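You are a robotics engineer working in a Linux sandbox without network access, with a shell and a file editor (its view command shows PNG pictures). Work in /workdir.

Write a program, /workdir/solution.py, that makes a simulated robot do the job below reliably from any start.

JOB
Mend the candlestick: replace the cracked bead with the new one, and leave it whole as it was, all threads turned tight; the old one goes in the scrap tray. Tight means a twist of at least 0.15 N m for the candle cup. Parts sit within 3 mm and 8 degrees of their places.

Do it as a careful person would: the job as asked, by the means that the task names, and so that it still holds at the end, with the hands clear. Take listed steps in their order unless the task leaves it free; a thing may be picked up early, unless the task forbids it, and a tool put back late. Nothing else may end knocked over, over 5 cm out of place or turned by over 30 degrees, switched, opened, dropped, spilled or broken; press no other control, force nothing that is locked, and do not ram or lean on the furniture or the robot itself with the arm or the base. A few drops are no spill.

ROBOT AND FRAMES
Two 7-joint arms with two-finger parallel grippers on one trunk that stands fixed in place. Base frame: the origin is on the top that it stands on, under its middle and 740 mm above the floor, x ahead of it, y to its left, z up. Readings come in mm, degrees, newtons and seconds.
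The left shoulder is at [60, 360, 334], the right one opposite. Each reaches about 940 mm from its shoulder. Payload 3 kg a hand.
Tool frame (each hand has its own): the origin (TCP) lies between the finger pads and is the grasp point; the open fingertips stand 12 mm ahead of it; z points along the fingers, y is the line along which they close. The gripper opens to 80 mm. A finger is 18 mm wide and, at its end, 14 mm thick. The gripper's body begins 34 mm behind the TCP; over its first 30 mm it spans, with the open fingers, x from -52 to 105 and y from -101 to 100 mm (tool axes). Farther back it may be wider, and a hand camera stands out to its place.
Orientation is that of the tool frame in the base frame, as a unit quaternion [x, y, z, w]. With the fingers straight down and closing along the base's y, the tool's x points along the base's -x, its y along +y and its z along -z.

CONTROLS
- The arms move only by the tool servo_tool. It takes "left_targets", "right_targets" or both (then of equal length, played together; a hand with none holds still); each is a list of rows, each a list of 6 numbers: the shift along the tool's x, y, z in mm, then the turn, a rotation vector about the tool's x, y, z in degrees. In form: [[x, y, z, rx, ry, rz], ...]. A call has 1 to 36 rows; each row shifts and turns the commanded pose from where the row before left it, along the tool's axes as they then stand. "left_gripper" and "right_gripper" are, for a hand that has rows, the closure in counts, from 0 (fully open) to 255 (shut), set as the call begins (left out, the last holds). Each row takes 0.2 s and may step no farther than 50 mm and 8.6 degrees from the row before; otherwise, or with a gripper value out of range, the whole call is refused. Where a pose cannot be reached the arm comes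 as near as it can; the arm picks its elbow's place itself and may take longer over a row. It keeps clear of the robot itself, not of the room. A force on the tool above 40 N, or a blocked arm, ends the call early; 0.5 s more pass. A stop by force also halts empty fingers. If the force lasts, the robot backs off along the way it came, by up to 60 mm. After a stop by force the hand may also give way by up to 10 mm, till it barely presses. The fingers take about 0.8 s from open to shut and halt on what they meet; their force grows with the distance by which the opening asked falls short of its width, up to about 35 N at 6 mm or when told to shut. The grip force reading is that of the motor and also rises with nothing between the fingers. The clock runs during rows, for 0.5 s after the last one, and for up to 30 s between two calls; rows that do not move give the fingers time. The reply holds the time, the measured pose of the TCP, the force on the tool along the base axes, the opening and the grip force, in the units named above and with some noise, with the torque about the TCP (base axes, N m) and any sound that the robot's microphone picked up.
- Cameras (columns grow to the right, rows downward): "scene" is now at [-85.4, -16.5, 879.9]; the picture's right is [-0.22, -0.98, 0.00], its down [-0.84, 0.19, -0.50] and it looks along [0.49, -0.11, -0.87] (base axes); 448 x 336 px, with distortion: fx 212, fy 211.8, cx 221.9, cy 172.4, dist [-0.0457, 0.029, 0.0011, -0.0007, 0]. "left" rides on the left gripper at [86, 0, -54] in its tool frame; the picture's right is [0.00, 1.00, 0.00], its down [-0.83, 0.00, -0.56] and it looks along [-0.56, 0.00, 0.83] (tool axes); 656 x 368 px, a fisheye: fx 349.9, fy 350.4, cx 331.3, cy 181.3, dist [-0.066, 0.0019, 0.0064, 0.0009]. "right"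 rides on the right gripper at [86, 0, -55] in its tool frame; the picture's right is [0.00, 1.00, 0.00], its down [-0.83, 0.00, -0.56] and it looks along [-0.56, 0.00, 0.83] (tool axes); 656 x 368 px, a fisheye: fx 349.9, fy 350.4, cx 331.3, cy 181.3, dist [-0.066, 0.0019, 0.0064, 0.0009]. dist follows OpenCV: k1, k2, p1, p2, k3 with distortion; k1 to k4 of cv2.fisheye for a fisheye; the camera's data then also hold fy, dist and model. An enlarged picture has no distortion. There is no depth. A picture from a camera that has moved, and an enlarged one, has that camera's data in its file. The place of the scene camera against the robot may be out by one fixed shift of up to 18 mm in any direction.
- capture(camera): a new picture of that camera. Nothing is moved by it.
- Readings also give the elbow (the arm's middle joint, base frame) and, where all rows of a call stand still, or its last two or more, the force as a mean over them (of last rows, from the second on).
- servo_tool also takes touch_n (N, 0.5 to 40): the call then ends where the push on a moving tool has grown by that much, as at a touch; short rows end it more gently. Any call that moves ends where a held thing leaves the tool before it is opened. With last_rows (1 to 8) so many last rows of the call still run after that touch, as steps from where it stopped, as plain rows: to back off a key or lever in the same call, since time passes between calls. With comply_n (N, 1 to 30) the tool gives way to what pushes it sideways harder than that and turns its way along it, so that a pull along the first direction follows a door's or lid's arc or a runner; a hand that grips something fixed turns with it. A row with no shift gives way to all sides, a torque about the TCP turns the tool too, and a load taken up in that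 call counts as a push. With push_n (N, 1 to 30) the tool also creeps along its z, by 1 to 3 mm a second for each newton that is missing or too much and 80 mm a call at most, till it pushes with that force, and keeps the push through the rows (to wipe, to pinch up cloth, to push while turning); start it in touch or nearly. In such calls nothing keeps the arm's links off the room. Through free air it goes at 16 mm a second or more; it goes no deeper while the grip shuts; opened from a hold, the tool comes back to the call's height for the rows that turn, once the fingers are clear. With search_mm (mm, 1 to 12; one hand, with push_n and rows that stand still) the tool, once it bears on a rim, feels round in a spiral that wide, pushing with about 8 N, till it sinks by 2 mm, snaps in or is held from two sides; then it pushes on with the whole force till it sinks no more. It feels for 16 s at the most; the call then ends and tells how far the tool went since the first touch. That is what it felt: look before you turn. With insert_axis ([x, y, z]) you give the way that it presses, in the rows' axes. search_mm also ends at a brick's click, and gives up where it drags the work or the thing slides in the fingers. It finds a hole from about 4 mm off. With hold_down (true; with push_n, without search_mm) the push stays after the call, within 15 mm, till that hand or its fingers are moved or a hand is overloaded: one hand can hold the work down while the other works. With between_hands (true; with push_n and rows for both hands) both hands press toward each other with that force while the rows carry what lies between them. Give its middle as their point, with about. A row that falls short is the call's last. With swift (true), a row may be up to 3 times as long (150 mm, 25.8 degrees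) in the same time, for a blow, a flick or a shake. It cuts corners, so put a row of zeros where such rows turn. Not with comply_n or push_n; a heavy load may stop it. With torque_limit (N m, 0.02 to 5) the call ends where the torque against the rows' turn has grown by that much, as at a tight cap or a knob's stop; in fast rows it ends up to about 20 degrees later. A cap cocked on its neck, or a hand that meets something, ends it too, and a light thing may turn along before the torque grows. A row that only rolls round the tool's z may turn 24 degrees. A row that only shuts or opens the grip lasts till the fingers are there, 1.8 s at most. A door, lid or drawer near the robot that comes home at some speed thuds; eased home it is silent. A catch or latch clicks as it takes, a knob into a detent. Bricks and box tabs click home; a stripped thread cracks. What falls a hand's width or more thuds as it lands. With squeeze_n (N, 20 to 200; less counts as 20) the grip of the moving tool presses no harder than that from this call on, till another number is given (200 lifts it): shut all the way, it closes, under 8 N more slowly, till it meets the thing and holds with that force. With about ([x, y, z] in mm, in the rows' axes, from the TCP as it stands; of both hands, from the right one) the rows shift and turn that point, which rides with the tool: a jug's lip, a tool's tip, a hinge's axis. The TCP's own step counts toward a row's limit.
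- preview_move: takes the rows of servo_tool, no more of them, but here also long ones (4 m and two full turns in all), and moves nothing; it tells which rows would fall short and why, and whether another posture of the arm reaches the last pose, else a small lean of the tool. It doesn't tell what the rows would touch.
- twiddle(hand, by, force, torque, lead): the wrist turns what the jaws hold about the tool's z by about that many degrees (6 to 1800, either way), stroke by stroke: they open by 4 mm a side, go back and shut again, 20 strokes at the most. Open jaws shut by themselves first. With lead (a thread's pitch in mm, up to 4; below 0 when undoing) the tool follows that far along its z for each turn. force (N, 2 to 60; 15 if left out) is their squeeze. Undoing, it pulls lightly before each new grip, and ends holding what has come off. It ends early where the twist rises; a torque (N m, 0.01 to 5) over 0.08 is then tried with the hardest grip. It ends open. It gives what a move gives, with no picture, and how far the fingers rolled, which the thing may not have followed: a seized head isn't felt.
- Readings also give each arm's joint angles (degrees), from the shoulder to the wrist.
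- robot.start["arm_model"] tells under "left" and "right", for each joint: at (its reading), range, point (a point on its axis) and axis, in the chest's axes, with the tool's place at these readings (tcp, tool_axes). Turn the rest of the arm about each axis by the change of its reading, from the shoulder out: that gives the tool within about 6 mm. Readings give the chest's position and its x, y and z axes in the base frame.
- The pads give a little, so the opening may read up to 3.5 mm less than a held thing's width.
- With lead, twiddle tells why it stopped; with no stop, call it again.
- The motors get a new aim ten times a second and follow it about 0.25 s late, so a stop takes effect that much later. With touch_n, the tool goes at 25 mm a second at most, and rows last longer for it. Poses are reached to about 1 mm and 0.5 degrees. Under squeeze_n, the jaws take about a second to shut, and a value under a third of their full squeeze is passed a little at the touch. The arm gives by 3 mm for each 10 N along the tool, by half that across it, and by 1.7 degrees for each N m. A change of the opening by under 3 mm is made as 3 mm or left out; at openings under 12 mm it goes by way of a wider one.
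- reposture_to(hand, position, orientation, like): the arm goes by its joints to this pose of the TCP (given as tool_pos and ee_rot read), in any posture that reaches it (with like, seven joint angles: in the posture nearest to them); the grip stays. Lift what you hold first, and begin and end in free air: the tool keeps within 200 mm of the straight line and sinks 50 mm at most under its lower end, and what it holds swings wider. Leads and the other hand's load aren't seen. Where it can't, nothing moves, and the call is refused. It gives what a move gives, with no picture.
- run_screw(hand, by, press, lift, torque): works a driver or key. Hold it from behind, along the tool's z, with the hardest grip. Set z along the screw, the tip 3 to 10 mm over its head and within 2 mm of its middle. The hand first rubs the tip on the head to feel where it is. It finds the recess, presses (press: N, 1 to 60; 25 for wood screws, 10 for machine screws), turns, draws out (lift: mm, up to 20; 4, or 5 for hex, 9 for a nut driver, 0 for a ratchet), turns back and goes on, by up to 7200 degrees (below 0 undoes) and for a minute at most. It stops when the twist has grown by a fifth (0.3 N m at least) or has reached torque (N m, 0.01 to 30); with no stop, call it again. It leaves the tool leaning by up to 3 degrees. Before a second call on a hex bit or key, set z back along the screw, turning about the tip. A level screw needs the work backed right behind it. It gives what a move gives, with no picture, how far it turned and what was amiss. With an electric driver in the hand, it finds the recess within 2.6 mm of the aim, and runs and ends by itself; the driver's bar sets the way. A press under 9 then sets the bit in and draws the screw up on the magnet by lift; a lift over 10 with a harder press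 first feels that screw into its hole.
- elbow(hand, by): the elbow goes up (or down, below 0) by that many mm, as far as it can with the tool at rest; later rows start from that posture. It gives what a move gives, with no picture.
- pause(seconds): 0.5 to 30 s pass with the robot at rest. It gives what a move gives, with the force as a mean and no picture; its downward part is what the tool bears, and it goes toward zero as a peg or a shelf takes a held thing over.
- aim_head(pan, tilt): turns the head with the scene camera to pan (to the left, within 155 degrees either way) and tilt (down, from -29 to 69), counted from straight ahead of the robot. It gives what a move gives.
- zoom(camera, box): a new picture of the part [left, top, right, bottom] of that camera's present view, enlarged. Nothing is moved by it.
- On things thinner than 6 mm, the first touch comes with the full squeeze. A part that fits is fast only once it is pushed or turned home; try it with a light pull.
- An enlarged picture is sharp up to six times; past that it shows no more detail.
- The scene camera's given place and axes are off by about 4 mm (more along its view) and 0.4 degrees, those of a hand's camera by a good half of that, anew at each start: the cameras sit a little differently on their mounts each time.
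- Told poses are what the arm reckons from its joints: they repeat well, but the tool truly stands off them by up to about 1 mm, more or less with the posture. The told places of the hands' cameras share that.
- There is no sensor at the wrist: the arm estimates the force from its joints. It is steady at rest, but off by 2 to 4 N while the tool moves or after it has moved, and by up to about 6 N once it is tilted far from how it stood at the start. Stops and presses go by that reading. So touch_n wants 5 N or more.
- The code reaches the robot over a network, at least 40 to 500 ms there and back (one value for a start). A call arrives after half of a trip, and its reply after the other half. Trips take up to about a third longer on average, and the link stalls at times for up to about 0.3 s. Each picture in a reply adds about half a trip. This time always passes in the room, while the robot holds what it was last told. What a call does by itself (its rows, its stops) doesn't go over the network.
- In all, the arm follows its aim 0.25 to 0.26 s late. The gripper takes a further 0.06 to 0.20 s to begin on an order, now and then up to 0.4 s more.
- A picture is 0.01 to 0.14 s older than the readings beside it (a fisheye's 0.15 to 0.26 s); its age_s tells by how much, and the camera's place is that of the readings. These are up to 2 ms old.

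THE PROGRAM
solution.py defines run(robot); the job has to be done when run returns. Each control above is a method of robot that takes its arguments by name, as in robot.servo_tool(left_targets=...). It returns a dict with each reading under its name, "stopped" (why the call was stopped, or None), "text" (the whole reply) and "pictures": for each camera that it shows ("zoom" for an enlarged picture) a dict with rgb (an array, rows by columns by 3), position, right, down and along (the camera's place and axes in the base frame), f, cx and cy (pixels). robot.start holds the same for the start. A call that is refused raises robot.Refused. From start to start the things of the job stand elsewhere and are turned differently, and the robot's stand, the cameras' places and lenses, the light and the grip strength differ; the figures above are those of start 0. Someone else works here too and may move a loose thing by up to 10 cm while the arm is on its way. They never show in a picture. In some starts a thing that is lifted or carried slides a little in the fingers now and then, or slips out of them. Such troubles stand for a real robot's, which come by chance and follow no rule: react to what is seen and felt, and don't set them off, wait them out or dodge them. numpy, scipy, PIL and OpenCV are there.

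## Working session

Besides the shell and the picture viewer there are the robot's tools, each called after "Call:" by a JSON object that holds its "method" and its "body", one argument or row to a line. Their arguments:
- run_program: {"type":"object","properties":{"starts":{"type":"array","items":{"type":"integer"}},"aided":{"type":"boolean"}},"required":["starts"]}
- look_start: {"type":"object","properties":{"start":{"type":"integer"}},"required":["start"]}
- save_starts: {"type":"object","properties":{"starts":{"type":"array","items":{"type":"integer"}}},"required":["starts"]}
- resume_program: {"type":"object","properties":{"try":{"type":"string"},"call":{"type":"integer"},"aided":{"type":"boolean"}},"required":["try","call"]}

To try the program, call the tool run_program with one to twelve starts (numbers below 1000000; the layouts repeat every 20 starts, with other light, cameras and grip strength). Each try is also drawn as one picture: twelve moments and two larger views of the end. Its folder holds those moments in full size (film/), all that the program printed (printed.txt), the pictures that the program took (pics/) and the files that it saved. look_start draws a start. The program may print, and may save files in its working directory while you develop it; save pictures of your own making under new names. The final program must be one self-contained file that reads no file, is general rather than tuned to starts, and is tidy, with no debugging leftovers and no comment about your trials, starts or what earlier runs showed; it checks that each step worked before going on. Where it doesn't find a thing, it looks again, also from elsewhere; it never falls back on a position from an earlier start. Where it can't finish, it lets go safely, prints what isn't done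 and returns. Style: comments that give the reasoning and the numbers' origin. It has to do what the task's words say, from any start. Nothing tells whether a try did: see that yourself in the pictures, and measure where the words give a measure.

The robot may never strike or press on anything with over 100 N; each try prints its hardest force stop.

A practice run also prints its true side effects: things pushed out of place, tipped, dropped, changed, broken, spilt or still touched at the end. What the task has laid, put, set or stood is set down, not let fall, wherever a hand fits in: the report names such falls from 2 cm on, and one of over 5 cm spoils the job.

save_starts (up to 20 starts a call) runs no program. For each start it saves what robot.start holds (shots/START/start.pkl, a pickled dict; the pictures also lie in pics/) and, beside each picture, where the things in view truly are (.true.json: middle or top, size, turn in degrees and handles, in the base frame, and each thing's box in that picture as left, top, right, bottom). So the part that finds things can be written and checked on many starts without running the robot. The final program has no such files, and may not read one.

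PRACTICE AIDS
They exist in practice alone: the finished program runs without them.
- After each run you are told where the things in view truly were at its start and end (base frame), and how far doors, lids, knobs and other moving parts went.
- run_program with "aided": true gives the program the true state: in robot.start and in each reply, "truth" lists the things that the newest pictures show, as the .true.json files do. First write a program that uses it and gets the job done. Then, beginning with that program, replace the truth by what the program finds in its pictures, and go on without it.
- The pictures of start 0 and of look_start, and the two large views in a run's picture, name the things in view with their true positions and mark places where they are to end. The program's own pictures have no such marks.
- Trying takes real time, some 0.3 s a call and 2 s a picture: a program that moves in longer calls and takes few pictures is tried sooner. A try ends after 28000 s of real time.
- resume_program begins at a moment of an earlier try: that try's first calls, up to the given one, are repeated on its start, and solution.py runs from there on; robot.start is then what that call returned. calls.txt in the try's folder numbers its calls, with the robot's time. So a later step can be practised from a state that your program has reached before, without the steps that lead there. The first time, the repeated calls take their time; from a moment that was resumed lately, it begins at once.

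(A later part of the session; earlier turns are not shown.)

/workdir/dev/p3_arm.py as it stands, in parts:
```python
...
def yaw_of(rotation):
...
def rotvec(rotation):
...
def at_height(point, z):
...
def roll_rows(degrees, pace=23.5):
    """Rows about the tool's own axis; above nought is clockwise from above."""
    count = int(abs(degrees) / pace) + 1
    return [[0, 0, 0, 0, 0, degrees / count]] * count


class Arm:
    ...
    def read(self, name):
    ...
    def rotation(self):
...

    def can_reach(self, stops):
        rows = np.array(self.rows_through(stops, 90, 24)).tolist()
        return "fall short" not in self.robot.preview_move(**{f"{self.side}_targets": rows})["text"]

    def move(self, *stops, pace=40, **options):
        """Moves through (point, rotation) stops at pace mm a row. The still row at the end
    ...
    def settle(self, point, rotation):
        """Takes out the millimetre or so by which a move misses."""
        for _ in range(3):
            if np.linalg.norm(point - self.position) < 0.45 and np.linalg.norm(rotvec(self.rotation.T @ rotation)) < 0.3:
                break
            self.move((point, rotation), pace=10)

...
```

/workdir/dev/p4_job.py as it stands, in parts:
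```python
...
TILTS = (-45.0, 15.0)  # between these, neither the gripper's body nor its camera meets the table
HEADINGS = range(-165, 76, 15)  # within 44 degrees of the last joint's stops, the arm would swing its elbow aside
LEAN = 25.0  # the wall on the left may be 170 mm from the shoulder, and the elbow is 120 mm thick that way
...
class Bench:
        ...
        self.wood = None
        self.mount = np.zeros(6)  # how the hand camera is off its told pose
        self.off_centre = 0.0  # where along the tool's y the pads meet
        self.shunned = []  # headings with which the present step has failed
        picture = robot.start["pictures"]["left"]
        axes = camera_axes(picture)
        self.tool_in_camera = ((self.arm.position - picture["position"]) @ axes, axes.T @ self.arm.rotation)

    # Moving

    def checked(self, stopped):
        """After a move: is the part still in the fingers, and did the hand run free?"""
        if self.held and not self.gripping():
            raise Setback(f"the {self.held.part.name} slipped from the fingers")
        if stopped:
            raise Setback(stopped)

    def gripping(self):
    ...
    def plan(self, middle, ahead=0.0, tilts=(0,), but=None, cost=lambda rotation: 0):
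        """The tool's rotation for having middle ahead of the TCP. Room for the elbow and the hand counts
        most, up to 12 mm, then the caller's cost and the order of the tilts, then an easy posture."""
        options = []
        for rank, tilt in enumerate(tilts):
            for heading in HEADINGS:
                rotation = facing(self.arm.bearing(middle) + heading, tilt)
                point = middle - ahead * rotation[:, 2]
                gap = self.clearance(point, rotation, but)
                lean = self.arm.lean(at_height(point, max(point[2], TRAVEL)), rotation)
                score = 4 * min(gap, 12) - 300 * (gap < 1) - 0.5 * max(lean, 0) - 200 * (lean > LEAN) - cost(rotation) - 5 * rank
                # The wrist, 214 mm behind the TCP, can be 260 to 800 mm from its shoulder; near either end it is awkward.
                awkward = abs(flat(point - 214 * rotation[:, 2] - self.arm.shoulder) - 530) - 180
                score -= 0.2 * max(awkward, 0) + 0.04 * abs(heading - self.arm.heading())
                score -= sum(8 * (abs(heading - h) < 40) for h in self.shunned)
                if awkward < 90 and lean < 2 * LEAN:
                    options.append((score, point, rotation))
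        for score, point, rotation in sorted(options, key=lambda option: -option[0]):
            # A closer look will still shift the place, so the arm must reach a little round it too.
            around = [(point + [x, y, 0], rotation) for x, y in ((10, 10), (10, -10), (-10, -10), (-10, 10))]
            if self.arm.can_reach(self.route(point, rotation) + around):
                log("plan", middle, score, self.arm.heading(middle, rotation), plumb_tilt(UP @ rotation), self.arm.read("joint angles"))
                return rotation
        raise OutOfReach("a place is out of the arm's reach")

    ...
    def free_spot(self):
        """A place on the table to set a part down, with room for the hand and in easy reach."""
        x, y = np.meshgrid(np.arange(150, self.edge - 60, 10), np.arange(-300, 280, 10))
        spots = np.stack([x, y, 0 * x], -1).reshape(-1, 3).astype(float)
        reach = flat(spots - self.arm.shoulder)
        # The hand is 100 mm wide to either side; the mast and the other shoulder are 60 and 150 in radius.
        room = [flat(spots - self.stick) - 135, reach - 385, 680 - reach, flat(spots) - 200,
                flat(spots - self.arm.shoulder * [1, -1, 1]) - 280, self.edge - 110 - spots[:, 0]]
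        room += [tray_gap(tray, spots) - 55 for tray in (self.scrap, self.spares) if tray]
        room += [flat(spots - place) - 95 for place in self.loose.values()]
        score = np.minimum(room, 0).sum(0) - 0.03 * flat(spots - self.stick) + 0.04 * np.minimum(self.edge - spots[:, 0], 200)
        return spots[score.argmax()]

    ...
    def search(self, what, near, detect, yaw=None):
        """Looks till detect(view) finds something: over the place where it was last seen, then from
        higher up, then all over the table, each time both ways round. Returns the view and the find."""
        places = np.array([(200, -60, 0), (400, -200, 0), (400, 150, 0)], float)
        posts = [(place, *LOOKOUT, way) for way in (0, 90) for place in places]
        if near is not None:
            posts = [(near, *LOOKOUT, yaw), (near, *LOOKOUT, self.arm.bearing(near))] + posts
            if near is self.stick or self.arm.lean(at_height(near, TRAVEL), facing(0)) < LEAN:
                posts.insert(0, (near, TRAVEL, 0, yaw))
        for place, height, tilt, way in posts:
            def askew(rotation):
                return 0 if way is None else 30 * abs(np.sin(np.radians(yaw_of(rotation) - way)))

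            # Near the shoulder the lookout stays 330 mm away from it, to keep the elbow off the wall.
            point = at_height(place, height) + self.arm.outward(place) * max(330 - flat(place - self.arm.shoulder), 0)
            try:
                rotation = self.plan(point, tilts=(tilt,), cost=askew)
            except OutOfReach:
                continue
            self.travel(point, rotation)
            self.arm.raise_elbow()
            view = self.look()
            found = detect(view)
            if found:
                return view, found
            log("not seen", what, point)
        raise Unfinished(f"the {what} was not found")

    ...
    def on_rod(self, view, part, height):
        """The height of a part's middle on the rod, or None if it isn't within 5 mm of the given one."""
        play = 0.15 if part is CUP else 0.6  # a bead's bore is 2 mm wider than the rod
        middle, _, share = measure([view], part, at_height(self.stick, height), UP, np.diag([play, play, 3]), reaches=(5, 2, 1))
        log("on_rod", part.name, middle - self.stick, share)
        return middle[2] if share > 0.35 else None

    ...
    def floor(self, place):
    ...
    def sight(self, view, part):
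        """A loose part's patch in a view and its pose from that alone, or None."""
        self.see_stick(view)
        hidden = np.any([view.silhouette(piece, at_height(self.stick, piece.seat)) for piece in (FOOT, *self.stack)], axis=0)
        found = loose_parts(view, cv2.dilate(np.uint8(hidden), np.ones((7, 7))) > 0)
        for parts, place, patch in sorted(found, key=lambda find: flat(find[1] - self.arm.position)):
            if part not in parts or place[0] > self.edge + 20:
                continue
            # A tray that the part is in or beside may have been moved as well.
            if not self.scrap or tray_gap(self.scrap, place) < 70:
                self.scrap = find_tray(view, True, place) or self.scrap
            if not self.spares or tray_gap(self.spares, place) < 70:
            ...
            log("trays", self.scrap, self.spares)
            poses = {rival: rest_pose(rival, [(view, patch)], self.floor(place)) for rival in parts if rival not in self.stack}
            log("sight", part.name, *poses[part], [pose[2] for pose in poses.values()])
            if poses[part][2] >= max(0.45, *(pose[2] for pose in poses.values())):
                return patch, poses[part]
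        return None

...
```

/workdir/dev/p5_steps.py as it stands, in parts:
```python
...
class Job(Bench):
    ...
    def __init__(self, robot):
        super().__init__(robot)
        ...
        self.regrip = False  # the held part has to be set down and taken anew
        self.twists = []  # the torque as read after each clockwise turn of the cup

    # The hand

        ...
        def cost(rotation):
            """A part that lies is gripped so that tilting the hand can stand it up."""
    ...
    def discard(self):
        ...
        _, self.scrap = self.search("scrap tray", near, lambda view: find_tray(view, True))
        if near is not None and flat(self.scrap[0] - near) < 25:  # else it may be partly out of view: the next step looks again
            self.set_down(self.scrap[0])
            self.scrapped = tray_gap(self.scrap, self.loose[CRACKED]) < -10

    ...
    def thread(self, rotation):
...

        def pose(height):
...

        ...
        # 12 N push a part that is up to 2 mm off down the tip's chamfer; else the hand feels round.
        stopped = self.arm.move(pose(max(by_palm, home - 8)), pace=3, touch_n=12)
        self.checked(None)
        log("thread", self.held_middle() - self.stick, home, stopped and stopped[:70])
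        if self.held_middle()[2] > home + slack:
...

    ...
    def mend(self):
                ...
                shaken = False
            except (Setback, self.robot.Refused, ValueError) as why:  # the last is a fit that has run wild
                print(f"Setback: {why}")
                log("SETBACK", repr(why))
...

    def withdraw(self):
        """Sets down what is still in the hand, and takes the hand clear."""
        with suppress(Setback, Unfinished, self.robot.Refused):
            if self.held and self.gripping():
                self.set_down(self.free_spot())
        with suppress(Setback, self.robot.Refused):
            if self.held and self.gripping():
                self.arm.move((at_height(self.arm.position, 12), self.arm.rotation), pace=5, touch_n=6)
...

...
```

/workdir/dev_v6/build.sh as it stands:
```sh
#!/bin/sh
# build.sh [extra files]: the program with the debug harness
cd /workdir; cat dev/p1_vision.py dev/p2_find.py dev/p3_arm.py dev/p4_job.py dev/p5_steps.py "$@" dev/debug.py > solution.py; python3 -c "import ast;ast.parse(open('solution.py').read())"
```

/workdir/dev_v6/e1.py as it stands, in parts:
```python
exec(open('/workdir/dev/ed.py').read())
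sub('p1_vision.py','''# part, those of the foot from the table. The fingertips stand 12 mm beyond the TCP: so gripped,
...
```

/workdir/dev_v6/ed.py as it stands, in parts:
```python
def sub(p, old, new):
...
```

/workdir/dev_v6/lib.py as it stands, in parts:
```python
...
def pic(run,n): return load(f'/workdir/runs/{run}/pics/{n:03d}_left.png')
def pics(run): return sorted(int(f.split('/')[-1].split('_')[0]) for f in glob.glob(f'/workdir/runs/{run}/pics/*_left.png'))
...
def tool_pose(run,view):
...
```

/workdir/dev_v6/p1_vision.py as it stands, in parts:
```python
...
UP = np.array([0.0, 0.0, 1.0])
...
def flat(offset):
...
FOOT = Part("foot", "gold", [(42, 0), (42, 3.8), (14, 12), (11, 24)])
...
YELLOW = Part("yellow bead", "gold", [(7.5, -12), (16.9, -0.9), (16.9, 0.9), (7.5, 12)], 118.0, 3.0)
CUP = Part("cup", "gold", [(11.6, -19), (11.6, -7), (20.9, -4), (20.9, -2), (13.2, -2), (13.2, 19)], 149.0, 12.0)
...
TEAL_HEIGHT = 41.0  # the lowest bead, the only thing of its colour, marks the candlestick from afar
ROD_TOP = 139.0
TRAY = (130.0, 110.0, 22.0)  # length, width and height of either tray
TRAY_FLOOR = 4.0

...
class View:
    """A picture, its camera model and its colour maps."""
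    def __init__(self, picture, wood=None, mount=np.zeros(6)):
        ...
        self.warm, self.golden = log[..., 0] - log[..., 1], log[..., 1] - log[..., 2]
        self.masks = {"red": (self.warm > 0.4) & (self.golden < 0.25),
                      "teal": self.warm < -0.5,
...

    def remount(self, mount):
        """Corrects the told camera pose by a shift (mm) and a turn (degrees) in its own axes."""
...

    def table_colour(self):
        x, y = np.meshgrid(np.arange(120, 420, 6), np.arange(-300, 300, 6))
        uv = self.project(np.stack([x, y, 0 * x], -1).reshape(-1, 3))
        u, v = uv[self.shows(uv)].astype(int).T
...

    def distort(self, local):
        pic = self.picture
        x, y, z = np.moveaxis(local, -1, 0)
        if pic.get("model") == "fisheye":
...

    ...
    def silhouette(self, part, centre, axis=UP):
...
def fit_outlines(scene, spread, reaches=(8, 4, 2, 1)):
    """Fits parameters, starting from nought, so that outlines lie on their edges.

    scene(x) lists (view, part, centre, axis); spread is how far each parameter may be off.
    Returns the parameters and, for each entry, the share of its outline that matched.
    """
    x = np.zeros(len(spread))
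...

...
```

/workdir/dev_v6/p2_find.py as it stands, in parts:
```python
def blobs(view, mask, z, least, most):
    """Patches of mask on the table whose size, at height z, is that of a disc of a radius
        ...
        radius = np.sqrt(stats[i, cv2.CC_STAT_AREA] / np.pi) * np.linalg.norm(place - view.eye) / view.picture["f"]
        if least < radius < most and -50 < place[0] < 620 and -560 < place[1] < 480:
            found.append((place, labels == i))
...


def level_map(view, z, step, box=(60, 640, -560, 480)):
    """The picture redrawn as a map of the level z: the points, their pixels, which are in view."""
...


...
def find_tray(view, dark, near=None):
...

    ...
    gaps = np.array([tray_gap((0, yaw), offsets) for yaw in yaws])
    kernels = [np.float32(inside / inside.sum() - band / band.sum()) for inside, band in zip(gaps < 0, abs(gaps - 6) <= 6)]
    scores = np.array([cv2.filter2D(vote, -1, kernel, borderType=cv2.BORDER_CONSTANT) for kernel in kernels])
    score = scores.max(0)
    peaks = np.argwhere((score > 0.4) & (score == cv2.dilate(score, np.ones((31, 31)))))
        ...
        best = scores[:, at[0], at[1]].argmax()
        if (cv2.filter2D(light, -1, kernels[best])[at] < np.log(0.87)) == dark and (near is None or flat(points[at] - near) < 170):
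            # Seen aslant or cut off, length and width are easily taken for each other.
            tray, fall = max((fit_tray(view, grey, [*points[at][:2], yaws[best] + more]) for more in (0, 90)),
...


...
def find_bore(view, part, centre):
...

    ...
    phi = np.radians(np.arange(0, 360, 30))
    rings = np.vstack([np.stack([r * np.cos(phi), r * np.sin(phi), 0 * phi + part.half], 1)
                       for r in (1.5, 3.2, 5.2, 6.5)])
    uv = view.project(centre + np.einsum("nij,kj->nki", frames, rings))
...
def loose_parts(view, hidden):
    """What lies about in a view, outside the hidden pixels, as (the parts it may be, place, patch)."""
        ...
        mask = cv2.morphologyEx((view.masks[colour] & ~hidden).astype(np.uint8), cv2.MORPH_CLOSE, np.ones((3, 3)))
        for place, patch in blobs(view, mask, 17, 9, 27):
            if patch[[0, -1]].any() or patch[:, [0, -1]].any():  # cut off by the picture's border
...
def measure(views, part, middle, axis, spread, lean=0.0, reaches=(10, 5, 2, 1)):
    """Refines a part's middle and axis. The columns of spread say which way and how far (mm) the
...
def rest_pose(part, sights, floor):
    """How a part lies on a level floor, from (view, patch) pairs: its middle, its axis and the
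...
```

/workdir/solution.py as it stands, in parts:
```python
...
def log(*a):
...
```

```bash
cd /workdir && mkdir -p dev_v7 && cp dev/p[1-5]_*.py dev_v7/ && python3 - <<'E'
exec(open('dev/ed.py').read())
# ---- vision
sub('p1_vision.py','''        self.masks = {"red": (self.warm''','''        # The limits lie midway between the wood, at nought, and the parts: the red beads are warmer by 0.8,
        # the teal one is cooler by 1, brass and yellow paint are more golden by 0.7. Glare is lighter than 170.
        self.masks = {"red": (self.warm''')
sub('p1_vision.py','''    def table_colour(self):
''','''    def table_colour(self):
        """The median over the strip in front of the robot, most of which is bare wood."""
''')
sub('p1_vision.py','''    def distort(self, local):
''','''    def distort(self, local):
        """Pixels of points in the camera's own axes, by OpenCV's two lens models."""
''')
sub('p1_vision.py','''    Returns the parameters and, for each entry, the share of its outline that matched.
''','''    Returns the parameters and, for each entry, the share of its outline that matched. A part that
    is there gets 0.5 to 1, less where the fingers or its own shade hide its rim.
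''')
sub('p1_vision.py','''ROD_TOP = 139.0
''','''ROD_TOP = 139.0
TABLE = (60, 640, -560, 480)  # from and to which x and y the table may reach, wherever the robot stands on it
''')
sub('p2_find.py','''def level_map(view, z, step, box=(60, 640, -560, 480)):''','''def level_map(view, z, step, box=TABLE):''')
sub('p2_find.py','''        if least < radius < most and -50 < place[0] < 620 and -560 < place[1] < 480:''',
'''        if least < radius < most and -50 < place[0] < TABLE[1] and TABLE[2] < place[1] < TABLE[3]:''')
sub('p2_find.py','''    kernels = [np.float32(inside / inside.sum() - band / band.sum()) for inside, band in zip(gaps < 0, abs(gaps - 6) <= 6)]
''','''    kernels = [np.float32(inside / inside.sum() - band / band.sum())
               for inside, band in zip(gaps < 0, abs(gaps - 6) <= 6)]
''')
sub('p2_find.py','''        if (cv2.filter2D(light, -1, kernels[best])[at] < np.log(0.87)) == dark and (near is None or flat(points[at] - near) < 170):
''','''        darker = cv2.filter2D(light, -1, kernels[best])[at] < np.log(0.87)
        if darker == dark and (near is None or flat(points[at] - near) < 170):  # half its diagonal, twice over
''')
sub('p2_find.py','''    rings = np.vstack([np.stack([r * np.cos(phi), r * np.sin(phi), 0 * phi + part.half], 1)
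                       for r in (1.5, 3.2, 5.2, 6.5)])''','''    rings = np.vstack([np.stack([r * np.cos(phi), r * np.sin(phi), 0 * phi + part.half], 1)
                       for r in (1.5, 3.2, 5.2, 6.5)])  # two inside the bore's radius of 4 mm, two outside''')
sub('p2_find.py','''        for place, patch in blobs(view, mask, 17, 9, 27):''','''        for place, patch in blobs(view, mask, 17, 9, 27):  # the parts are 17 to 21 mm in radius''')
# ---- arm
sub('p3_arm.py','''            if np.linalg.norm(point - self.position) < 0.45 and np.linalg.norm(rotvec(self.rotation.T @ rotation)) < 0.3:
''','''            askew = np.linalg.norm(rotvec(self.rotation.T @ rotation))
            if np.linalg.norm(point - self.position) < 0.45 and askew < 0.3:
''')
sub('p3_arm.py','''    """Rows about the tool's own axis; above nought is clockwise from above."""''','''    """Rows about the tool's own axis, of which each may turn 24 degrees; above nought is clockwise from above."""''')
sub('p3_arm.py','''    def can_reach(self, stops):
''','''    def can_reach(self, stops):
        """A preview may have long rows, but only 36 of them."""
''')
# ---- bench
sub('p4_job.py','''# within 44 degrees of the last joint's stops, the arm would swing its elbow aside''','''# well short of the last joint's stops, which are at -209 and 119''')
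sub('p4_job.py','''                score = 4 * min(gap, 12) - 300 * (gap < 1) - 0.5 * max(lean, 0) - 200 * (lean > LEAN) - cost(rotation) - 5 * rank
                # The wrist, 214 mm behind the TCP, can be 260 to 800 mm from its shoulder; near either end it is awkward.
''','''                score = 4 * min(gap, 12) - 300 * (gap < 1) - 0.5 * max(lean, 0) - 200 * (lean > LEAN)
                score -= cost(rotation) + 5 * rank
                # The wrist, 214 mm behind the TCP, can be 260 to 800 mm from its shoulder; both ends are awkward.
''')
sub('p4_job.py','''        for score, point, rotation in sorted(options''','''        for _, point, rotation in sorted(options''')
sub('p4_job.py','''log("plan", middle, score, ''','''log("plan", middle, _, ''')
sub('p4_job.py','''        score = np.minimum(room, 0).sum(0) - 0.03 * flat(spots - self.stick) + 0.04 * np.minimum(self.edge - spots[:, 0], 200)
        return spots[score.argmax()]''','''        # Among spots with room enough: a short way to carry, and far from the edge in case the part rolls.
        ease = 0.04 * np.minimum(self.edge - spots[:, 0], 200) - 0.03 * flat(spots - self.stick)
        return spots[np.argmax(np.minimum(room, 0).sum(0) + ease)]''')
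sub('p4_job.py','''        places = np.array([(200, -60, 0), (400, -200, 0), (400, 150, 0)], float)
''','''        places = np.array([(200, -60, 0), (400, -200, 0), (400, 150, 0)], float)  # their views cover the table
''')
sub('p4_job.py','''        middle, _, share = measure([view], part, at_height(self.stick, height), UP, np.diag([play, play, 3]), reaches=(5, 2, 1))
''','''        spread = np.diag([play, play, 3])
        middle, _, share = measure([view], part, at_height(self.stick, height), UP, spread, reaches=(5, 2, 1))
''')
sub('p4_job.py','''        hidden = np.any([view.silhouette(piece, at_height(self.stick, piece.seat)) for piece in (FOOT, *self.stack)], axis=0)
        found = loose_parts(view, cv2.dilate(np.uint8(hidden), np.ones((7, 7))) > 0)
''','''        standing = [view.silhouette(piece, at_height(self.stick, piece.seat)) for piece in (FOOT, *self.stack)]
        found = loose_parts(view, cv2.dilate(np.uint8(np.any(standing, axis=0)), np.ones((7, 7))) > 0)
''')
sub('p4_job.py','''            poses = {rival: rest_pose(rival, [(view, patch)], self.floor(place)) for rival in parts if rival not in self.stack}
''','''            poses = {rival: rest_pose(rival, [(view, patch)], self.floor(place))
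                     for rival in parts if rival not in self.stack}
''')
sub('p4_job.py','''    # Moving
''','''    # Moving
''')
# ---- steps
sub('p5_steps.py','''        if near is not None and flat(self.scrap[0] - near) < 25:  # else it may be partly out of view: the next step looks again
''','''        # A tray that is not where it was expected may be partly out of view: the next step looks again.
        if near is not None and flat(self.scrap[0] - near) < 25:
''')
sub('p5_steps.py','''        stopped = self.arm.move(pose(max(by_palm, home - 8)), pace=3, touch_n=12)''','''        self.arm.move(pose(max(by_palm, home - 8)), pace=3, touch_n=12)''')
sub('p5_steps.py''',''', home, stopped and stopped[:70])''',''', home, (self.arm.reading["stopped"] or "")[:70])''')
sub('p5_steps.py','''        self.twists = []  # the torque as read after each clockwise turn of the cup
''','''        self.twists = []  # the torque as read after each clockwise turn of the cup
        self.mishaps = (Setback, robot.Refused, ValueError, cv2.error)  # the last two: a fit has run wild
''')
sub('p5_steps.py','''            except (Setback, self.robot.Refused, ValueError) as why:  # the last is a fit that has run wild
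''','''            except self.mishaps as why:
''')
sub('p5_steps.py','''        with suppress(Setback, Unfinished, self.robot.Refused):''','''        with suppress(Unfinished, *self.mishaps):''')
sub('p5_steps.py','''        with suppress(Setback, self.robot.Refused):
            if self.held''','''        with suppress(*self.mishaps):
            if self.held''')
E
cat > dev/final.sh <<'E'
#!/bin/sh
# final.sh: the program without the debug harness
cd /workdir; cat dev/p1_vision.py dev/p2_find.py dev/p3_arm.py dev/p4_job.py dev/p5_steps.py | grep -v '^ *log(' > solution.py
python3 -c "import ast;ast.parse(open('solution.py').read())"; grep -n "[^.]log(" solution.py; wc -l solution.py; awk 'length>120{print FNR": "length}' solution.py
E
sh dev/final.sh
python3 - <<'E'
import ast,builtins
src=open('/workdir/solution.py').read(); t=ast.parse(src)
names=[n.id for n in ast.walk(t) if isinstance(n,ast.Name) and isinstance(n.ctx,ast.Load)]
attrs=[n.attr for n in ast.walk(t) if isinstance(n,ast.Attribute) and isinstance(n.ctx,ast.Load)]
for n in ast.walk(t):
    if isinstance(n,(ast.FunctionDef,ast.ClassDef)) and n.name not in names+attrs and not n.name.startswith('__'): print('unused def',n.name)
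    if isinstance(n,ast.FunctionDef):
        st={x.id for x in ast.walk(n) if isinstance(x,ast.Name) and isinstance(x.ctx,ast.Store)}|{a.arg for a in n.args.args}
        ld={x.id for x in ast.walk(n) if isinstance(x,ast.Name) and isinstance(x.ctx,ast.Load)}
        u=st-ld-{'_','self'}
        if u: print(n.name,u)
for n in t.body:
    if isinstance(n,ast.Assign):
        for x in n.targets:
            if x.id not in names: print('unused const',x.id)
for n in ast.walk(t):
    if isinstance(n,ast.Attribute) and isinstance(n.ctx,ast.Store) and n.attr not in attrs: print('unused attr',n.attr)
stored={x.id for x in ast.walk(t) if isinstance(x,ast.Name) and isinstance(x.ctx,ast.Store)}|{a.arg for x in ast.walk(t) if isinstance(x,ast.arguments) for a in x.args+[y for y in (x.vararg,x.kwarg) if y]}|{n.name for n in ast.walk(t) if isinstance(n,(ast.FunctionDef,ast.ClassDef))}
print('undefined',{n for n in names if n not in stored and not hasattr(builtins,n)})
E
```

```text
1389 solution.py
unused def run
undefined {'least_squares', 'np', 'why', 'cv2', 'namedtuple', 'Rotation', 'suppress', 'minimize'}
```

Call:
{"method": "run_program", "body": {
  "starts": [300,301,302,303,304,305,306,307,308,309,310,311]
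}}

```text
start 300: the program ran to its end; ended at 589 s after 472 calls; force stops 0; side effects: none; picture: runs/026_start300/film.png
truly, at the start (base frame, mm): candlestick foot middle [407.0, -84.0, 70.0], turned 126.0 degrees; large teal bead middle [407.0, -84.0, 41.0], turned 126.0 degrees; large cream bead middle [407.0, -84.0, 66.0], turned 126.0 degrees; new bead middle [300.0, -305.0, 20.0], turned 119.0 degrees; large yellow bead middle [407.0, -84.0, 118.0], turned 126.0 degrees; candle cup middle [407.0, -84.0, 149.0], turned 126.0 degrees; cracked bead middle [407.0, -84.0, 90.0], turned 126.0 degrees; scrap top [413.0, 116.0, 4.0], turned 129.0 degrees; scrap tray middle [413.0, 116.0, 11.0], turned 129.0 degrees; spares tray middle [300.0, -305.0, 11.0], turned 119.0 degrees
truly, at the end (base frame, mm): candlestick foot middle [406.0, -76.0, 70.0], turned 111.0 degrees; large teal bead middle [406.0, -76.0, 41.0], turned 111.0 degrees; large cream bead middle [406.0, -76.0, 66.0], turned 111.0 degrees; new bead middle [406.0, -76.0, 90.0], turned 115.0 degrees; large yellow bead middle [406.0, -76.0, 118.0], turned 118.0 degrees; candle cup middle [406.0, -76.0, 149.0], turned -57.0 degrees; cracked bead middle [418.0, 120.0, 20.0], turned 153.0 degrees; scrap top [413.0, 116.0, 4.0], turned 129.0 degrees; scrap tray middle [413.0, 116.0, 11.0], turned 129.0 degrees; spares tray middle [300.0, -305.0, 11.0], turned 119.0 degrees
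The candlestick is mended.

start 301: the program ran to its end; ended at 499 s after 396 calls; force stops 0; side effects: none; picture: runs/026_start301/film.png
truly, at the start (base frame, mm): candlestick foot middle [257.0, -63.0, 70.0], turned 81.0 degrees; large teal bead middle [257.0, -63.0, 41.0], turned 81.0 degrees; large cream bead middle [257.0, -63.0, 66.0], turned 81.0 degrees; new bead middle [301.0, -309.0, 20.0], turned 109.0 degrees; large yellow bead middle [257.0, -63.0, 118.0], turned 81.0 degrees; candle cup middle [257.0, -63.0, 149.0], turned 81.0 degrees; cracked bead middle [257.0, -63.0, 90.0], turned 81.0 degrees; scrap top [290.0, 125.0, 4.0], turned 65.0 degrees; spares tray middle [301.0, -309.0, 11.0], turned 109.0 degrees; scrap tray middle [290.0, 125.0, 11.0], turned 65.0 degrees
truly, at the end (base frame, mm): candlestick foot middle [255.0, -49.0, 70.0], turned 67.0 degrees; large teal bead middle [255.0, -49.0, 41.0], turned 67.0 degrees; large cream bead middle [255.0, -49.0, 66.0], turned 66.0 degrees; new bead middle [255.0, -48.0, 90.0], turned 97.0 degrees; large yellow bead middle [255.0, -49.0, 118.0], turned 52.0 degrees; candle cup middle [255.0, -49.0, 149.0], turned 84.0 degrees; cracked bead middle [296.0, 124.0, 20.0], turned 68.0 degrees; scrap top [290.0, 125.0, 4.0], turned 65.0 degrees; scrap tray middle [290.0, 125.0, 11.0], turned 65.0 degrees; spares tray middle [301.0, -309.0, 11.0], turned 109.0 degrees
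The candlestick is mended.

start 302: the program ran to its end; ended at 577 s after 403 calls; force stops 0; side effects: none; picture: runs/026_start302/film.png
truly, at the start (base frame, mm): candlestick foot middle [222.0, -39.0, 70.0], turned 61.0 degrees; large teal bead middle [222.0, -39.0, 41.0], turned 61.0 degrees; new bead middle [341.0, -234.0, 20.0], turned 58.0 degrees; candle cup middle [222.0, -39.0, 149.0], turned 61.0 degrees; cracked bead middle [222.0, -39.0, 90.0], turned 61.0 degrees; scrap top [239.0, 191.0, 4.0], turned 66.0 degrees; spares tray middle [341.0, -234.0, 11.0], turned 58.0 degrees
truly, at the end (base frame, mm): candlestick foot middle [218.0, -36.0, 70.0], turned -69.0 degrees; large teal bead middle [218.0, -36.0, 41.0], turned -69.0 degrees; large cream bead middle [218.0, -36.0, 66.0], turned -69.0 degrees; new bead middle [218.0, -35.0, 90.0], turned -77.0 degrees; large yellow bead middle [217.0, -35.0, 118.0], turned -69.0 degrees; candle cup middle [218.0, -36.0, 149.0], turned -163.0 degrees; cracked bead middle [243.0, 187.0, 20.0], turned 10.0 degrees; scrap top [239.0, 191.0, 4.0], turned 66.0 degrees; spares tray middle [341.0, -234.0, 11.0], turned 58.0 degrees; scrap tray middle [239.0, 191.0, 11.0], turned 66.0 degrees
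The candlestick is mended.

start 303: the program ran to its end; ended at 456 s after 407 calls; force stops 0; side effects: none; picture: runs/026_start303/film.png
truly, at the start (base frame, mm): candlestick foot middle [231.0, -49.0, 70.0], turned 119.0 degrees; large teal bead middle [231.0, -49.0, 41.0], turned 119.0 degrees; new bead middle [323.0, -297.0, 20.0], turned 97.0 degrees; candle cup middle [231.0, -49.0, 149.0], turned 119.0 degrees; cracked bead middle [231.0, -49.0, 90.0], turned 119.0 degrees; scrap top [289.0, 270.0, 4.0], turned 124.0 degrees; spares tray middle [323.0, -297.0, 11.0], turned 97.0 degrees
truly, at the end (base frame, mm): candlestick foot middle [232.0, -44.0, 70.0], turned 117.0 degrees; large teal bead middle [232.0, -44.0, 41.0], turned 117.0 degrees; large cream bead middle [232.0, -44.0, 66.0], turned 117.0 degrees; new bead middle [232.0, -45.0, 90.0], turned 101.0 degrees; large yellow bead middle [232.0, -45.0, 118.0], turned 104.0 degrees; candle cup middle [232.0, -44.0, 149.0], turned -12.0 degrees; cracked bead middle [292.0, 270.0, 20.0], turned 123.0 degrees; scrap top [289.0, 271.0, 4.0], turned 124.0 degrees; scrap tray middle [289.0, 271.0, 11.0], turned 124.0 degrees; spares tray middle [323.0, -297.0, 11.0], turned 97.0 degrees
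The candlestick is mended.

start 304: the program ran to its end; ended at 531 s after 399 calls; force stops 0; side effects: none; picture: runs/026_start304/film.png
truly, at the start (base frame, mm): candlestick foot middle [282.0, -28.0, 70.0], turned 87.0 degrees; large teal bead middle [282.0, -28.0, 41.0], turned 87.0 degrees; new bead middle [256.0, -348.0, 20.0], turned 68.0 degrees; candle cup middle [282.0, -28.0, 149.0], turned 87.0 degrees; cracked bead middle [282.0, -28.0, 90.0], turned 87.0 degrees; scrap top [225.0, 179.0, 4.0], turned 91.0 degrees; spares tray middle [256.0, -348.0, 11.0], turned 68.0 degrees
truly, at the end (base frame, mm): candlestick foot middle [284.0, -31.0, 70.0], turned 86.0 degrees; large teal bead middle [284.0, -31.0, 41.0], turned 85.0 degrees; large cream bead middle [283.0, -31.0, 66.0], turned 84.0 degrees; new bead middle [284.0, -31.0, 90.0], turned 77.0 degrees; large yellow bead middle [284.0, -30.0, 118.0], turned 76.0 degrees; candle cup middle [284.0, -31.0, 149.0], turned -36.0 degrees; cracked bead middle [232.0, 176.0, 20.0], turned 38.0 degrees; scrap top [225.0, 179.0, 4.0], turned 91.0 degrees; scrap tray middle [225.0, 179.0, 11.0], turned 91.0 degrees
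The candlestick is mended.

start 305: the program ran to its end; ended at 471 s after 417 calls; force stops 0; side effects: none; picture: runs/026_start305/film.png
truly, at the start (base frame, mm): candlestick foot middle [224.0, -85.0, 70.0], turned 90.0 degrees; large teal bead middle [224.0, -85.0, 41.0], turned 90.0 degrees; large cream bead middle [224.0, -85.0, 66.0], turned 90.0 degrees; new bead middle [322.0, -327.0, 20.0], turned 82.0 degrees; large yellow bead middle [224.0, -85.0, 118.0], turned 90.0 degrees; candle cup middle [224.0, -85.0, 149.0], turned 90.0 degrees; cracked bead middle [224.0, -85.0, 90.0], turned 90.0 degrees; scrap top [361.0, 142.0, 4.0], turned 102.0 degrees; spares tray middle [322.0, -327.0, 11.0], turned 82.0 degrees; scrap tray middle [361.0, 142.0, 11.0], turned 102.0 degrees
truly, at the end (base frame, mm): candlestick foot middle [214.0, -82.0, 70.0], turned 84.0 degrees; large teal bead middle [214.0, -82.0, 41.0], turned 84.0 degrees; large cream bead middle [214.0, -82.0, 66.0], turned 83.0 degrees; new bead middle [214.0, -82.0, 90.0], turned 80.0 degrees; large yellow bead middle [214.0, -82.0, 118.0], turned 7.0 degrees; candle cup middle [214.0, -82.0, 149.0], turned -1.0 degrees; cracked bead middle [367.0, 139.0, 20.0], turned 123.0 degrees; scrap top [361.0, 142.0, 4.0], turned 102.0 degrees; scrap tray middle [361.0, 142.0, 11.0], turned 102.0 degrees
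The candlestick is mended.

start 306: the program ran to its end; ended at 487 s after 420 calls; force stops 0; side effects: none; picture: runs/026_start306/film.png
truly, at the start (base frame, mm): candlestick foot middle [209.0, -52.0, 70.0], turned 115.0 degrees; large teal bead middle [209.0, -52.0, 41.0], turned 115.0 degrees; new bead middle [237.0, -235.0, 20.0], turned 108.0 degrees; candle cup middle [209.0, -52.0, 149.0], turned 115.0 degrees; scrap top [230.0, 224.0, 4.0], turned 58.0 degrees; scrap tray middle [230.0, 224.0, 11.0], turned 58.0 degrees
truly, at the end (base frame, mm): candlestick foot middle [217.0, -51.0, 70.0], turned 113.0 degrees; large teal bead middle [217.0, -51.0, 41.0], turned 113.0 degrees; large cream bead middle [217.0, -51.0, 66.0], turned 113.0 degrees; new bead middle [217.0, -51.0, 90.0], turned 108.0 degrees; large yellow bead middle [217.0, -51.0, 118.0], turned 113.0 degrees; candle cup middle [217.0, -51.0, 149.0], turned -14.0 degrees; cracked bead middle [232.0, 223.0, 20.0], turned 73.0 degrees; scrap top [230.0, 224.0, 4.0], turned 58.0 degrees; scrap tray middle [230.0, 224.0, 11.0], turned 58.0 degrees; spares tray middle [237.0, -235.0, 11.0], turned 108.0 degrees
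The candlestick is mended.

start 307: the program ran to its end; ended at 478 s after 434 calls; force stops 0; side effects: none; picture: runs/026_start307/film.png
truly, at the start (base frame, mm): candlestick foot middle [285.0, -96.0, 70.0], turned 131.0 degrees; large teal bead middle [285.0, -96.0, 41.0], turned 131.0 degrees; large cream bead middle [285.0, -96.0, 66.0], turned 131.0 degrees; new bead middle [374.0, -309.0, 20.0], turned 100.0 degrees; large yellow bead middle [285.0, -96.0, 118.0], turned 131.0 degrees; candle cup middle [285.0, -96.0, 149.0], turned 131.0 degrees; cracked bead middle [285.0, -96.0, 90.0], turned 131.0 degrees; scrap top [278.0, 153.0, 4.0], turned 79.0 degrees; spares tray middle [374.0, -309.0, 11.0], turned 100.0 degrees; scrap tray middle [278.0, 153.0, 11.0], turned 79.0 degrees
truly, at the end (base frame, mm): candlestick foot middle [286.0, -95.0, 70.0], turned 130.0 degrees; large teal bead middle [285.0, -95.0, 41.0], turned 128.0 degrees; large cream bead middle [285.0, -95.0, 66.0], turned 128.0 degrees; new bead middle [286.0, -96.0, 90.0], turned 92.0 degrees; large yellow bead middle [286.0, -96.0, 118.0], turned 116.0 degrees; candle cup middle [286.0, -95.0, 149.0], turned 50.0 degrees; cracked bead middle [282.0, 151.0, 20.0], turned 98.0 degrees; scrap top [278.0, 153.0, 4.0], turned 79.0 degrees; scrap tray middle [278.0, 153.0, 11.0], turned 79.0 degrees; spares tray middle [374.0, -309.0, 11.0], turned 100.0 degrees
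Setback: the yellow bead is not where it lay
The candlestick is mended.

start 308: the program ran to its end; ended at 493 s after 413 calls; force stops 0; side effects: none; picture: runs/026_start308/film.png
truly, at the start (base frame, mm): candlestick foot middle [243.0, -130.0, 70.0], turned 102.0 degrees; large teal bead middle [243.0, -130.0, 41.0], turned 102.0 degrees; large cream bead middle [243.0, -130.0, 66.0], turned 102.0 degrees; new bead middle [352.0, -317.0, 20.0], turned 105.0 degrees; large yellow bead middle [243.0, -130.0, 118.0], turned 102.0 degrees; candle cup middle [243.0, -130.0, 149.0], turned 102.0 degrees; cracked bead middle [243.0, -130.0, 90.0], turned 102.0 degrees; scrap top [348.0, 145.0, 4.0], turned 58.0 degrees; spares tray middle [352.0, -317.0, 11.0], turned 105.0 degrees
truly, at the end (base frame, mm): candlestick foot middle [249.0, -129.0, 70.0], turned 91.0 degrees; large teal bead middle [249.0, -129.0, 41.0], turned 90.0 degrees; large cream bead middle [249.0, -129.0, 66.0], turned 90.0 degrees; new bead middle [249.0, -129.0, 90.0], turned 87.0 degrees; large yellow bead middle [249.0, -129.0, 118.0], turned 74.0 degrees; candle cup middle [249.0, -129.0, 149.0], turned -43.0 degrees; cracked bead middle [353.0, 145.0, 20.0], turned 121.0 degrees; scrap top [348.0, 145.0, 4.0], turned 58.0 degrees; scrap tray middle [348.0, 145.0, 11.0], turned 58.0 degrees; spares tray middle [352.0, -317.0, 11.0], turned 105.0 degrees
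The candlestick is mended.

start 309: the program ran to its end; ended at 515 s after 408 calls; force stops 0; side effects: none; picture: runs/026_start309/film.png
truly, at the start (base frame, mm): candlestick foot middle [334.0, -56.0, 70.0], turned 89.0 degrees; large teal bead middle [334.0, -56.0, 41.0], turned 89.0 degrees; large cream bead middle [334.0, -56.0, 66.0], turned 89.0 degrees; new bead middle [296.0, -361.0, 20.0], turned 106.0 degrees; large yellow bead middle [334.0, -56.0, 118.0], turned 89.0 degrees; candle cup middle [334.0, -56.0, 149.0], turned 89.0 degrees; cracked bead middle [334.0, -56.0, 90.0], turned 89.0 degrees; scrap top [296.0, 120.0, 4.0], turned 90.0 degrees; spares tray middle [296.0, -361.0, 11.0], turned 106.0 degrees
truly, at the end (base frame, mm): candlestick foot middle [328.0, -63.0, 70.0], turned 78.0 degrees; large teal bead middle [328.0, -63.0, 41.0], turned 78.0 degrees; large cream bead middle [328.0, -63.0, 66.0], turned 77.0 degrees; new bead middle [328.0, -62.0, 90.0], turned 108.0 degrees; large yellow bead middle [328.0, -62.0, 118.0], turned 76.0 degrees; candle cup middle [328.0, -63.0, 149.0], turned -58.0 degrees; cracked bead middle [299.0, 120.0, 20.0], turned 85.0 degrees; scrap top [296.0, 120.0, 4.0], turned 90.0 degrees; scrap tray middle [296.0, 120.0, 11.0], turned 90.0 degrees
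The candlestick is mended.

start 310: the program ran to its end; ended at 533 s after 433 calls; force stops 0; side effects: none; picture: runs/026_start310/film.png
truly, at the start (base frame, mm): candlestick foot middle [193.0, -4.0, 70.0], turned 77.0 degrees; large teal bead middle [193.0, -4.0, 41.0], turned 77.0 degrees; large cream bead middle [193.0, -4.0, 66.0], turned 77.0 degrees; new bead middle [309.0, -300.0, 20.0], turned 98.0 degrees; candle cup middle [193.0, -4.0, 149.0], turned 77.0 degrees; cracked bead middle [193.0, -4.0, 90.0], turned 77.0 degrees; scrap top [333.0, 180.0, 4.0], turned 65.0 degrees; scrap tray middle [333.0, 180.0, 11.0], turned 65.0 degrees; spares tray middle [309.0, -300.0, 11.0], turned 98.0 degrees
truly, at the end (base frame, mm): candlestick foot middle [193.0, -6.0, 70.0], turned 66.0 degrees; large teal bead middle [193.0, -6.0, 41.0], turned 66.0 degrees; large cream bead middle [193.0, -6.0, 66.0], turned 65.0 degrees; new bead middle [193.0, -6.0, 90.0], turned 74.0 degrees; large yellow bead middle [193.0, -6.0, 118.0], turned 58.0 degrees; candle cup middle [193.0, -6.0, 149.0], turned 43.0 degrees; cracked bead middle [336.0, 176.0, 20.0], turned -175.0 degrees; scrap top [333.0, 180.0, 4.0], turned 65.0 degrees; scrap tray middle [333.0, 180.0, 11.0], turned 65.0 degrees; spares tray middle [309.0, -300.0, 11.0], turned 98.0 degrees
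Setback: the cup slipped from the fingers
The candlestick is mended.

start 311: the program ran to its end; ended at 577 s after 402 calls; force stops 0; side effects: none; picture: runs/026_start311/film.png
truly, at the start (base frame, mm): candlestick foot middle [384.0, -109.0, 70.0], turned 76.0 degrees; large teal bead middle [384.0, -109.0, 41.0], turned 76.0 degrees; large cream bead middle [384.0, -109.0, 66.0], turned 76.0 degrees; new bead middle [312.0, -283.0, 20.0], turned 93.0 degrees; large yellow bead middle [384.0, -109.0, 118.0], turned 76.0 degrees; candle cup middle [384.0, -109.0, 149.0], turned 76.0 degrees; cracked bead middle [384.0, -109.0, 90.0], turned 76.0 degrees; scrap top [317.0, 203.0, 4.0], turned 85.0 degrees; spares tray middle [312.0, -283.0, 11.0], turned 93.0 degrees; scrap tray middle [317.0, 203.0, 11.0], turned 85.0 degrees
truly, at the end (base frame, mm): candlestick foot middle [383.0, -111.0, 70.0], turned 75.0 degrees; large teal bead middle [383.0, -111.0, 41.0], turned 75.0 degrees; large cream bead middle [383.0, -111.0, 66.0], turned 74.0 degrees; new bead middle [384.0, -111.0, 90.0], turned 103.0 degrees; large yellow bead middle [384.0, -110.0, 118.0], turned 83.0 degrees; candle cup middle [383.0, -111.0, 149.0], turned -42.0 degrees; cracked bead middle [320.0, 203.0, 20.0], turned 64.0 degrees; scrap top [317.0, 203.0, 4.0], turned 85.0 degrees; scrap tray middle [317.0, 203.0, 11.0], turned 85.0 degrees; spares tray middle [312.0, -283.0, 11.0], turned 93.0 degrees
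The candlestick is mended.
```

```bash
cd /workdir; ls runs/026_start302 runs/026_start302/film; tail -100 runs/026_start302/calls.txt | cut -c1-200
```

```text
runs/026_start302:
calls.txt
film
film.png
pics
printed.txt
solution.py

runs/026_start302/film:
00_0s.png
01_19s.png
02_52s.png
03_78s.png
04_100s.png
05_143s.png
06_177s.png
07_250s.png
08_314s.png
09_389s.png
10_536s.png
11_577s.png
304 433.3 s servo_tool
305 434.4 s servo_tool
306 435.6 s servo_tool
307 438.9 s servo_tool
308 439.2 s capture
309 440.7 s servo_tool
310 442.1 s servo_tool
311 443.1 s servo_tool
312 446.2 s servo_tool
313 447.3 s servo_tool
314 448.6 s servo_tool
315 451.8 s servo_tool
316 452.2 s capture
317 453.6 s servo_tool
318 454.9 s servo_tool
319 456.1 s servo_tool
320 457.5 s servo_tool
321 458.5 s servo_tool
322 461.6 s servo_tool
323 462.6 s servo_tool
324 464.0 s servo_tool
325 467.3 s servo_tool
326 467.6 s capture
327 469.1 s servo_tool
328 470.3 s servo_tool
329 471.5 s servo_tool
330 473.0 s servo_tool
331 474.0 s servo_tool
332 477.0 s servo_tool
333 478.1 s servo_tool
334 479.5 s servo_tool
335 482.7 s servo_tool
336 483.1 s capture
337 484.5 s servo_tool
338 485.8 s servo_tool
339 487.1 s servo_tool
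340 488.5 s servo_tool
341 489.5 s servo_tool
342 492.7 s servo_tool
343 493.8 s servo_tool
344 495.0 s servo_tool
345 498.2 s servo_tool
346 498.6 s capture
347 500.1 s servo_tool
348 501.3 s servo_tool
349 502.6 s servo_tool
350 504.0 s servo_tool
351 505.2 s servo_tool
352 508.3 s servo_tool
353 510.1 s servo_tool
354 512.3 s servo_tool
355 515.5 s servo_tool
356 515.8 s capture
357 517.2 s servo_tool
358 518.5 s servo_tool
359 519.8 s servo_tool
360 521.2 s servo_tool
361 522.2 s servo_tool
362 524.5 s servo_tool
363 526.3 s servo_tool
364 528.5 s servo_tool
365 530.3 s servo_tool
366 530.6 s capture
367 532.0 s servo_tool
368 533.3 s servo_tool
369 534.5 s servo_tool
370 536.4 s servo_tool
371 537.4 s servo_tool
372 539.7 s servo_tool
373 540.8 s servo_tool
374 542.2 s servo_tool
375 544.0 s servo_tool
376 544.4 s capture
377 545.8 s servo_tool
378 547.0 s servo_tool
379 548.2 s servo_tool
380 550.1 s servo_tool
381 551.2 s servo_tool
382 552.4 s servo_tool
383 553.6 s servo_tool
384 554.7 s servo_tool
385 555.7 s servo_tool
386 556.8 s servo_tool
387 558.0 s servo_tool
388 559.1 s servo_tool
389 560.3 s servo_tool
390 561.4 s servo_tool
391 562.6 s servo_tool
392 562.9 s capture
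393 563.5 s preview_move
394 565.5 s servo_tool
395 567.2 s reposture_to
396 569.3 s servo_tool
397 569.7 s capture
398 570.4 s preview_move
399 572.9 s servo_tool
400 573.2 s capture
401 574.4 s servo_tool
402 574.7 s preview_move
403 577.0 s servo_tool
```

View /workdir/runs/026_start302/film.png

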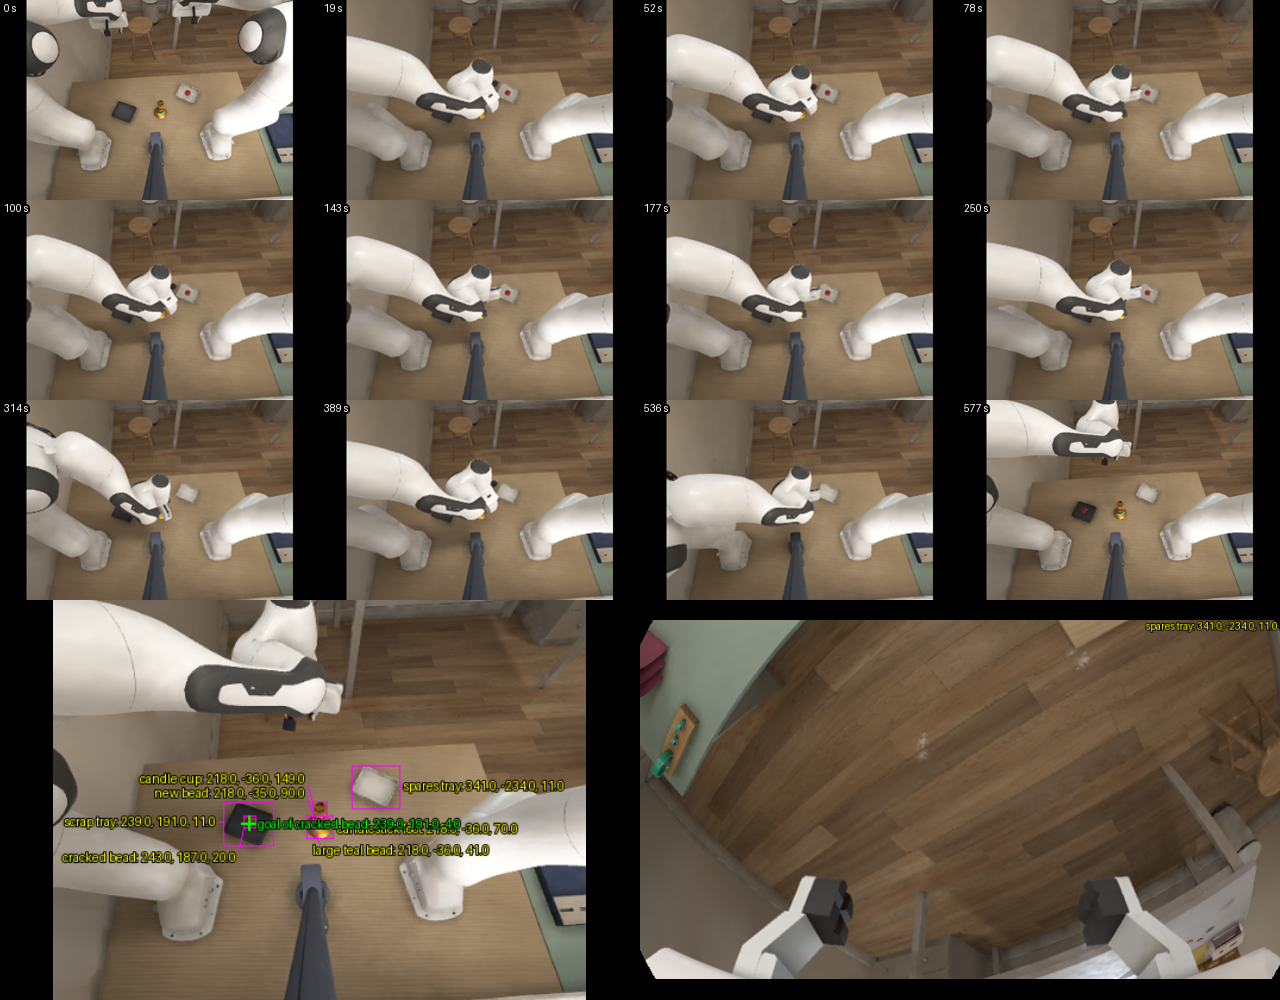

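```bash
cd /workdir && cat > dev/t_h.py <<'E'
import sys; sys.path.insert(0,'/workdir/dev')
exec(open('/workdir/dev/lib.py').read())
def calib(run):
    P=pics(run)[1:]
    wood=View(pic(run,P[0])).wood
    V=[View(pic(run,n),wood) for n in P[:8]]
    k=next(i for i,v in enumerate(V) if tool_pose(run,v)[0][2]<170)
    views=V[k-3:k+1]; stick=at_height(tool_pose(run,V[k])[0],0)
    def scene(x):
        for view in views: view.remount(x[:6])
        return [(view, part, stick + [*x[6:], part.seat], UP) for view in views for part in (FOOT, CUP)]
    x,sh=fit_outlines(scene,np.array([3,3,4,.3,.3,.3,10,10]))
    wood=min((view.table_colour() for view in views), key=lambda wood: wood.max() > 235)
    return x[:6],wood,P[k],stick+[*x[6:],0]
if __name__=='__main__':
  for run in sys.argv[1:]:
    mount,wood,n0,stick=calib(run); print(run,np.round(mount,2))
    for n in pics(run):
        if n<n0: continue
        v=View(pic(run,n),wood,mount); p,R=tool_pose(run,v)
        if flat(p-stick)>20 or p[2]>200 or R[2,2]>-.99: continue
        s,_,sh=measure([v],FOOT,stick,UP,np.diag([30,30,0]),reaches=(10,4,2,1)); stick=s
        m,_,c=measure([v],CUP,at_height(s,152 if p[2]>180 else p[2]-12),UP,np.diag([.15,.15,3]),reaches=(5,2,1))
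        y,_,d=measure([v],YELLOW,at_height(s,118),UP,np.diag([.6,.6,3]),reaches=(5,2,1))
        if c>.35: print(n,'tcp %.1f yaw %.0f'%(p[2],yaw_of(R)),np.round(s[:2],1),'%.2f cup %.2f %.2f  yellow %.2f %.2f'%(sh,m[2],c,y[2],d))
E
python3 dev/t_h.py 026_start302
```

```text
Traceback (most recent call last):
  File "/workdir/dev/t_h.py", line 17, in <module>
    mount,wood,n0,stick=calib(run); print(run,np.round(mount,2))
                        ~~~~~^^^^^
  File "/workdir/dev/t_h.py", line 7, in calib
    k=next(i for i,v in enumerate(V) if tool_pose(run,v)[0][2]<170)
StopIteration
```

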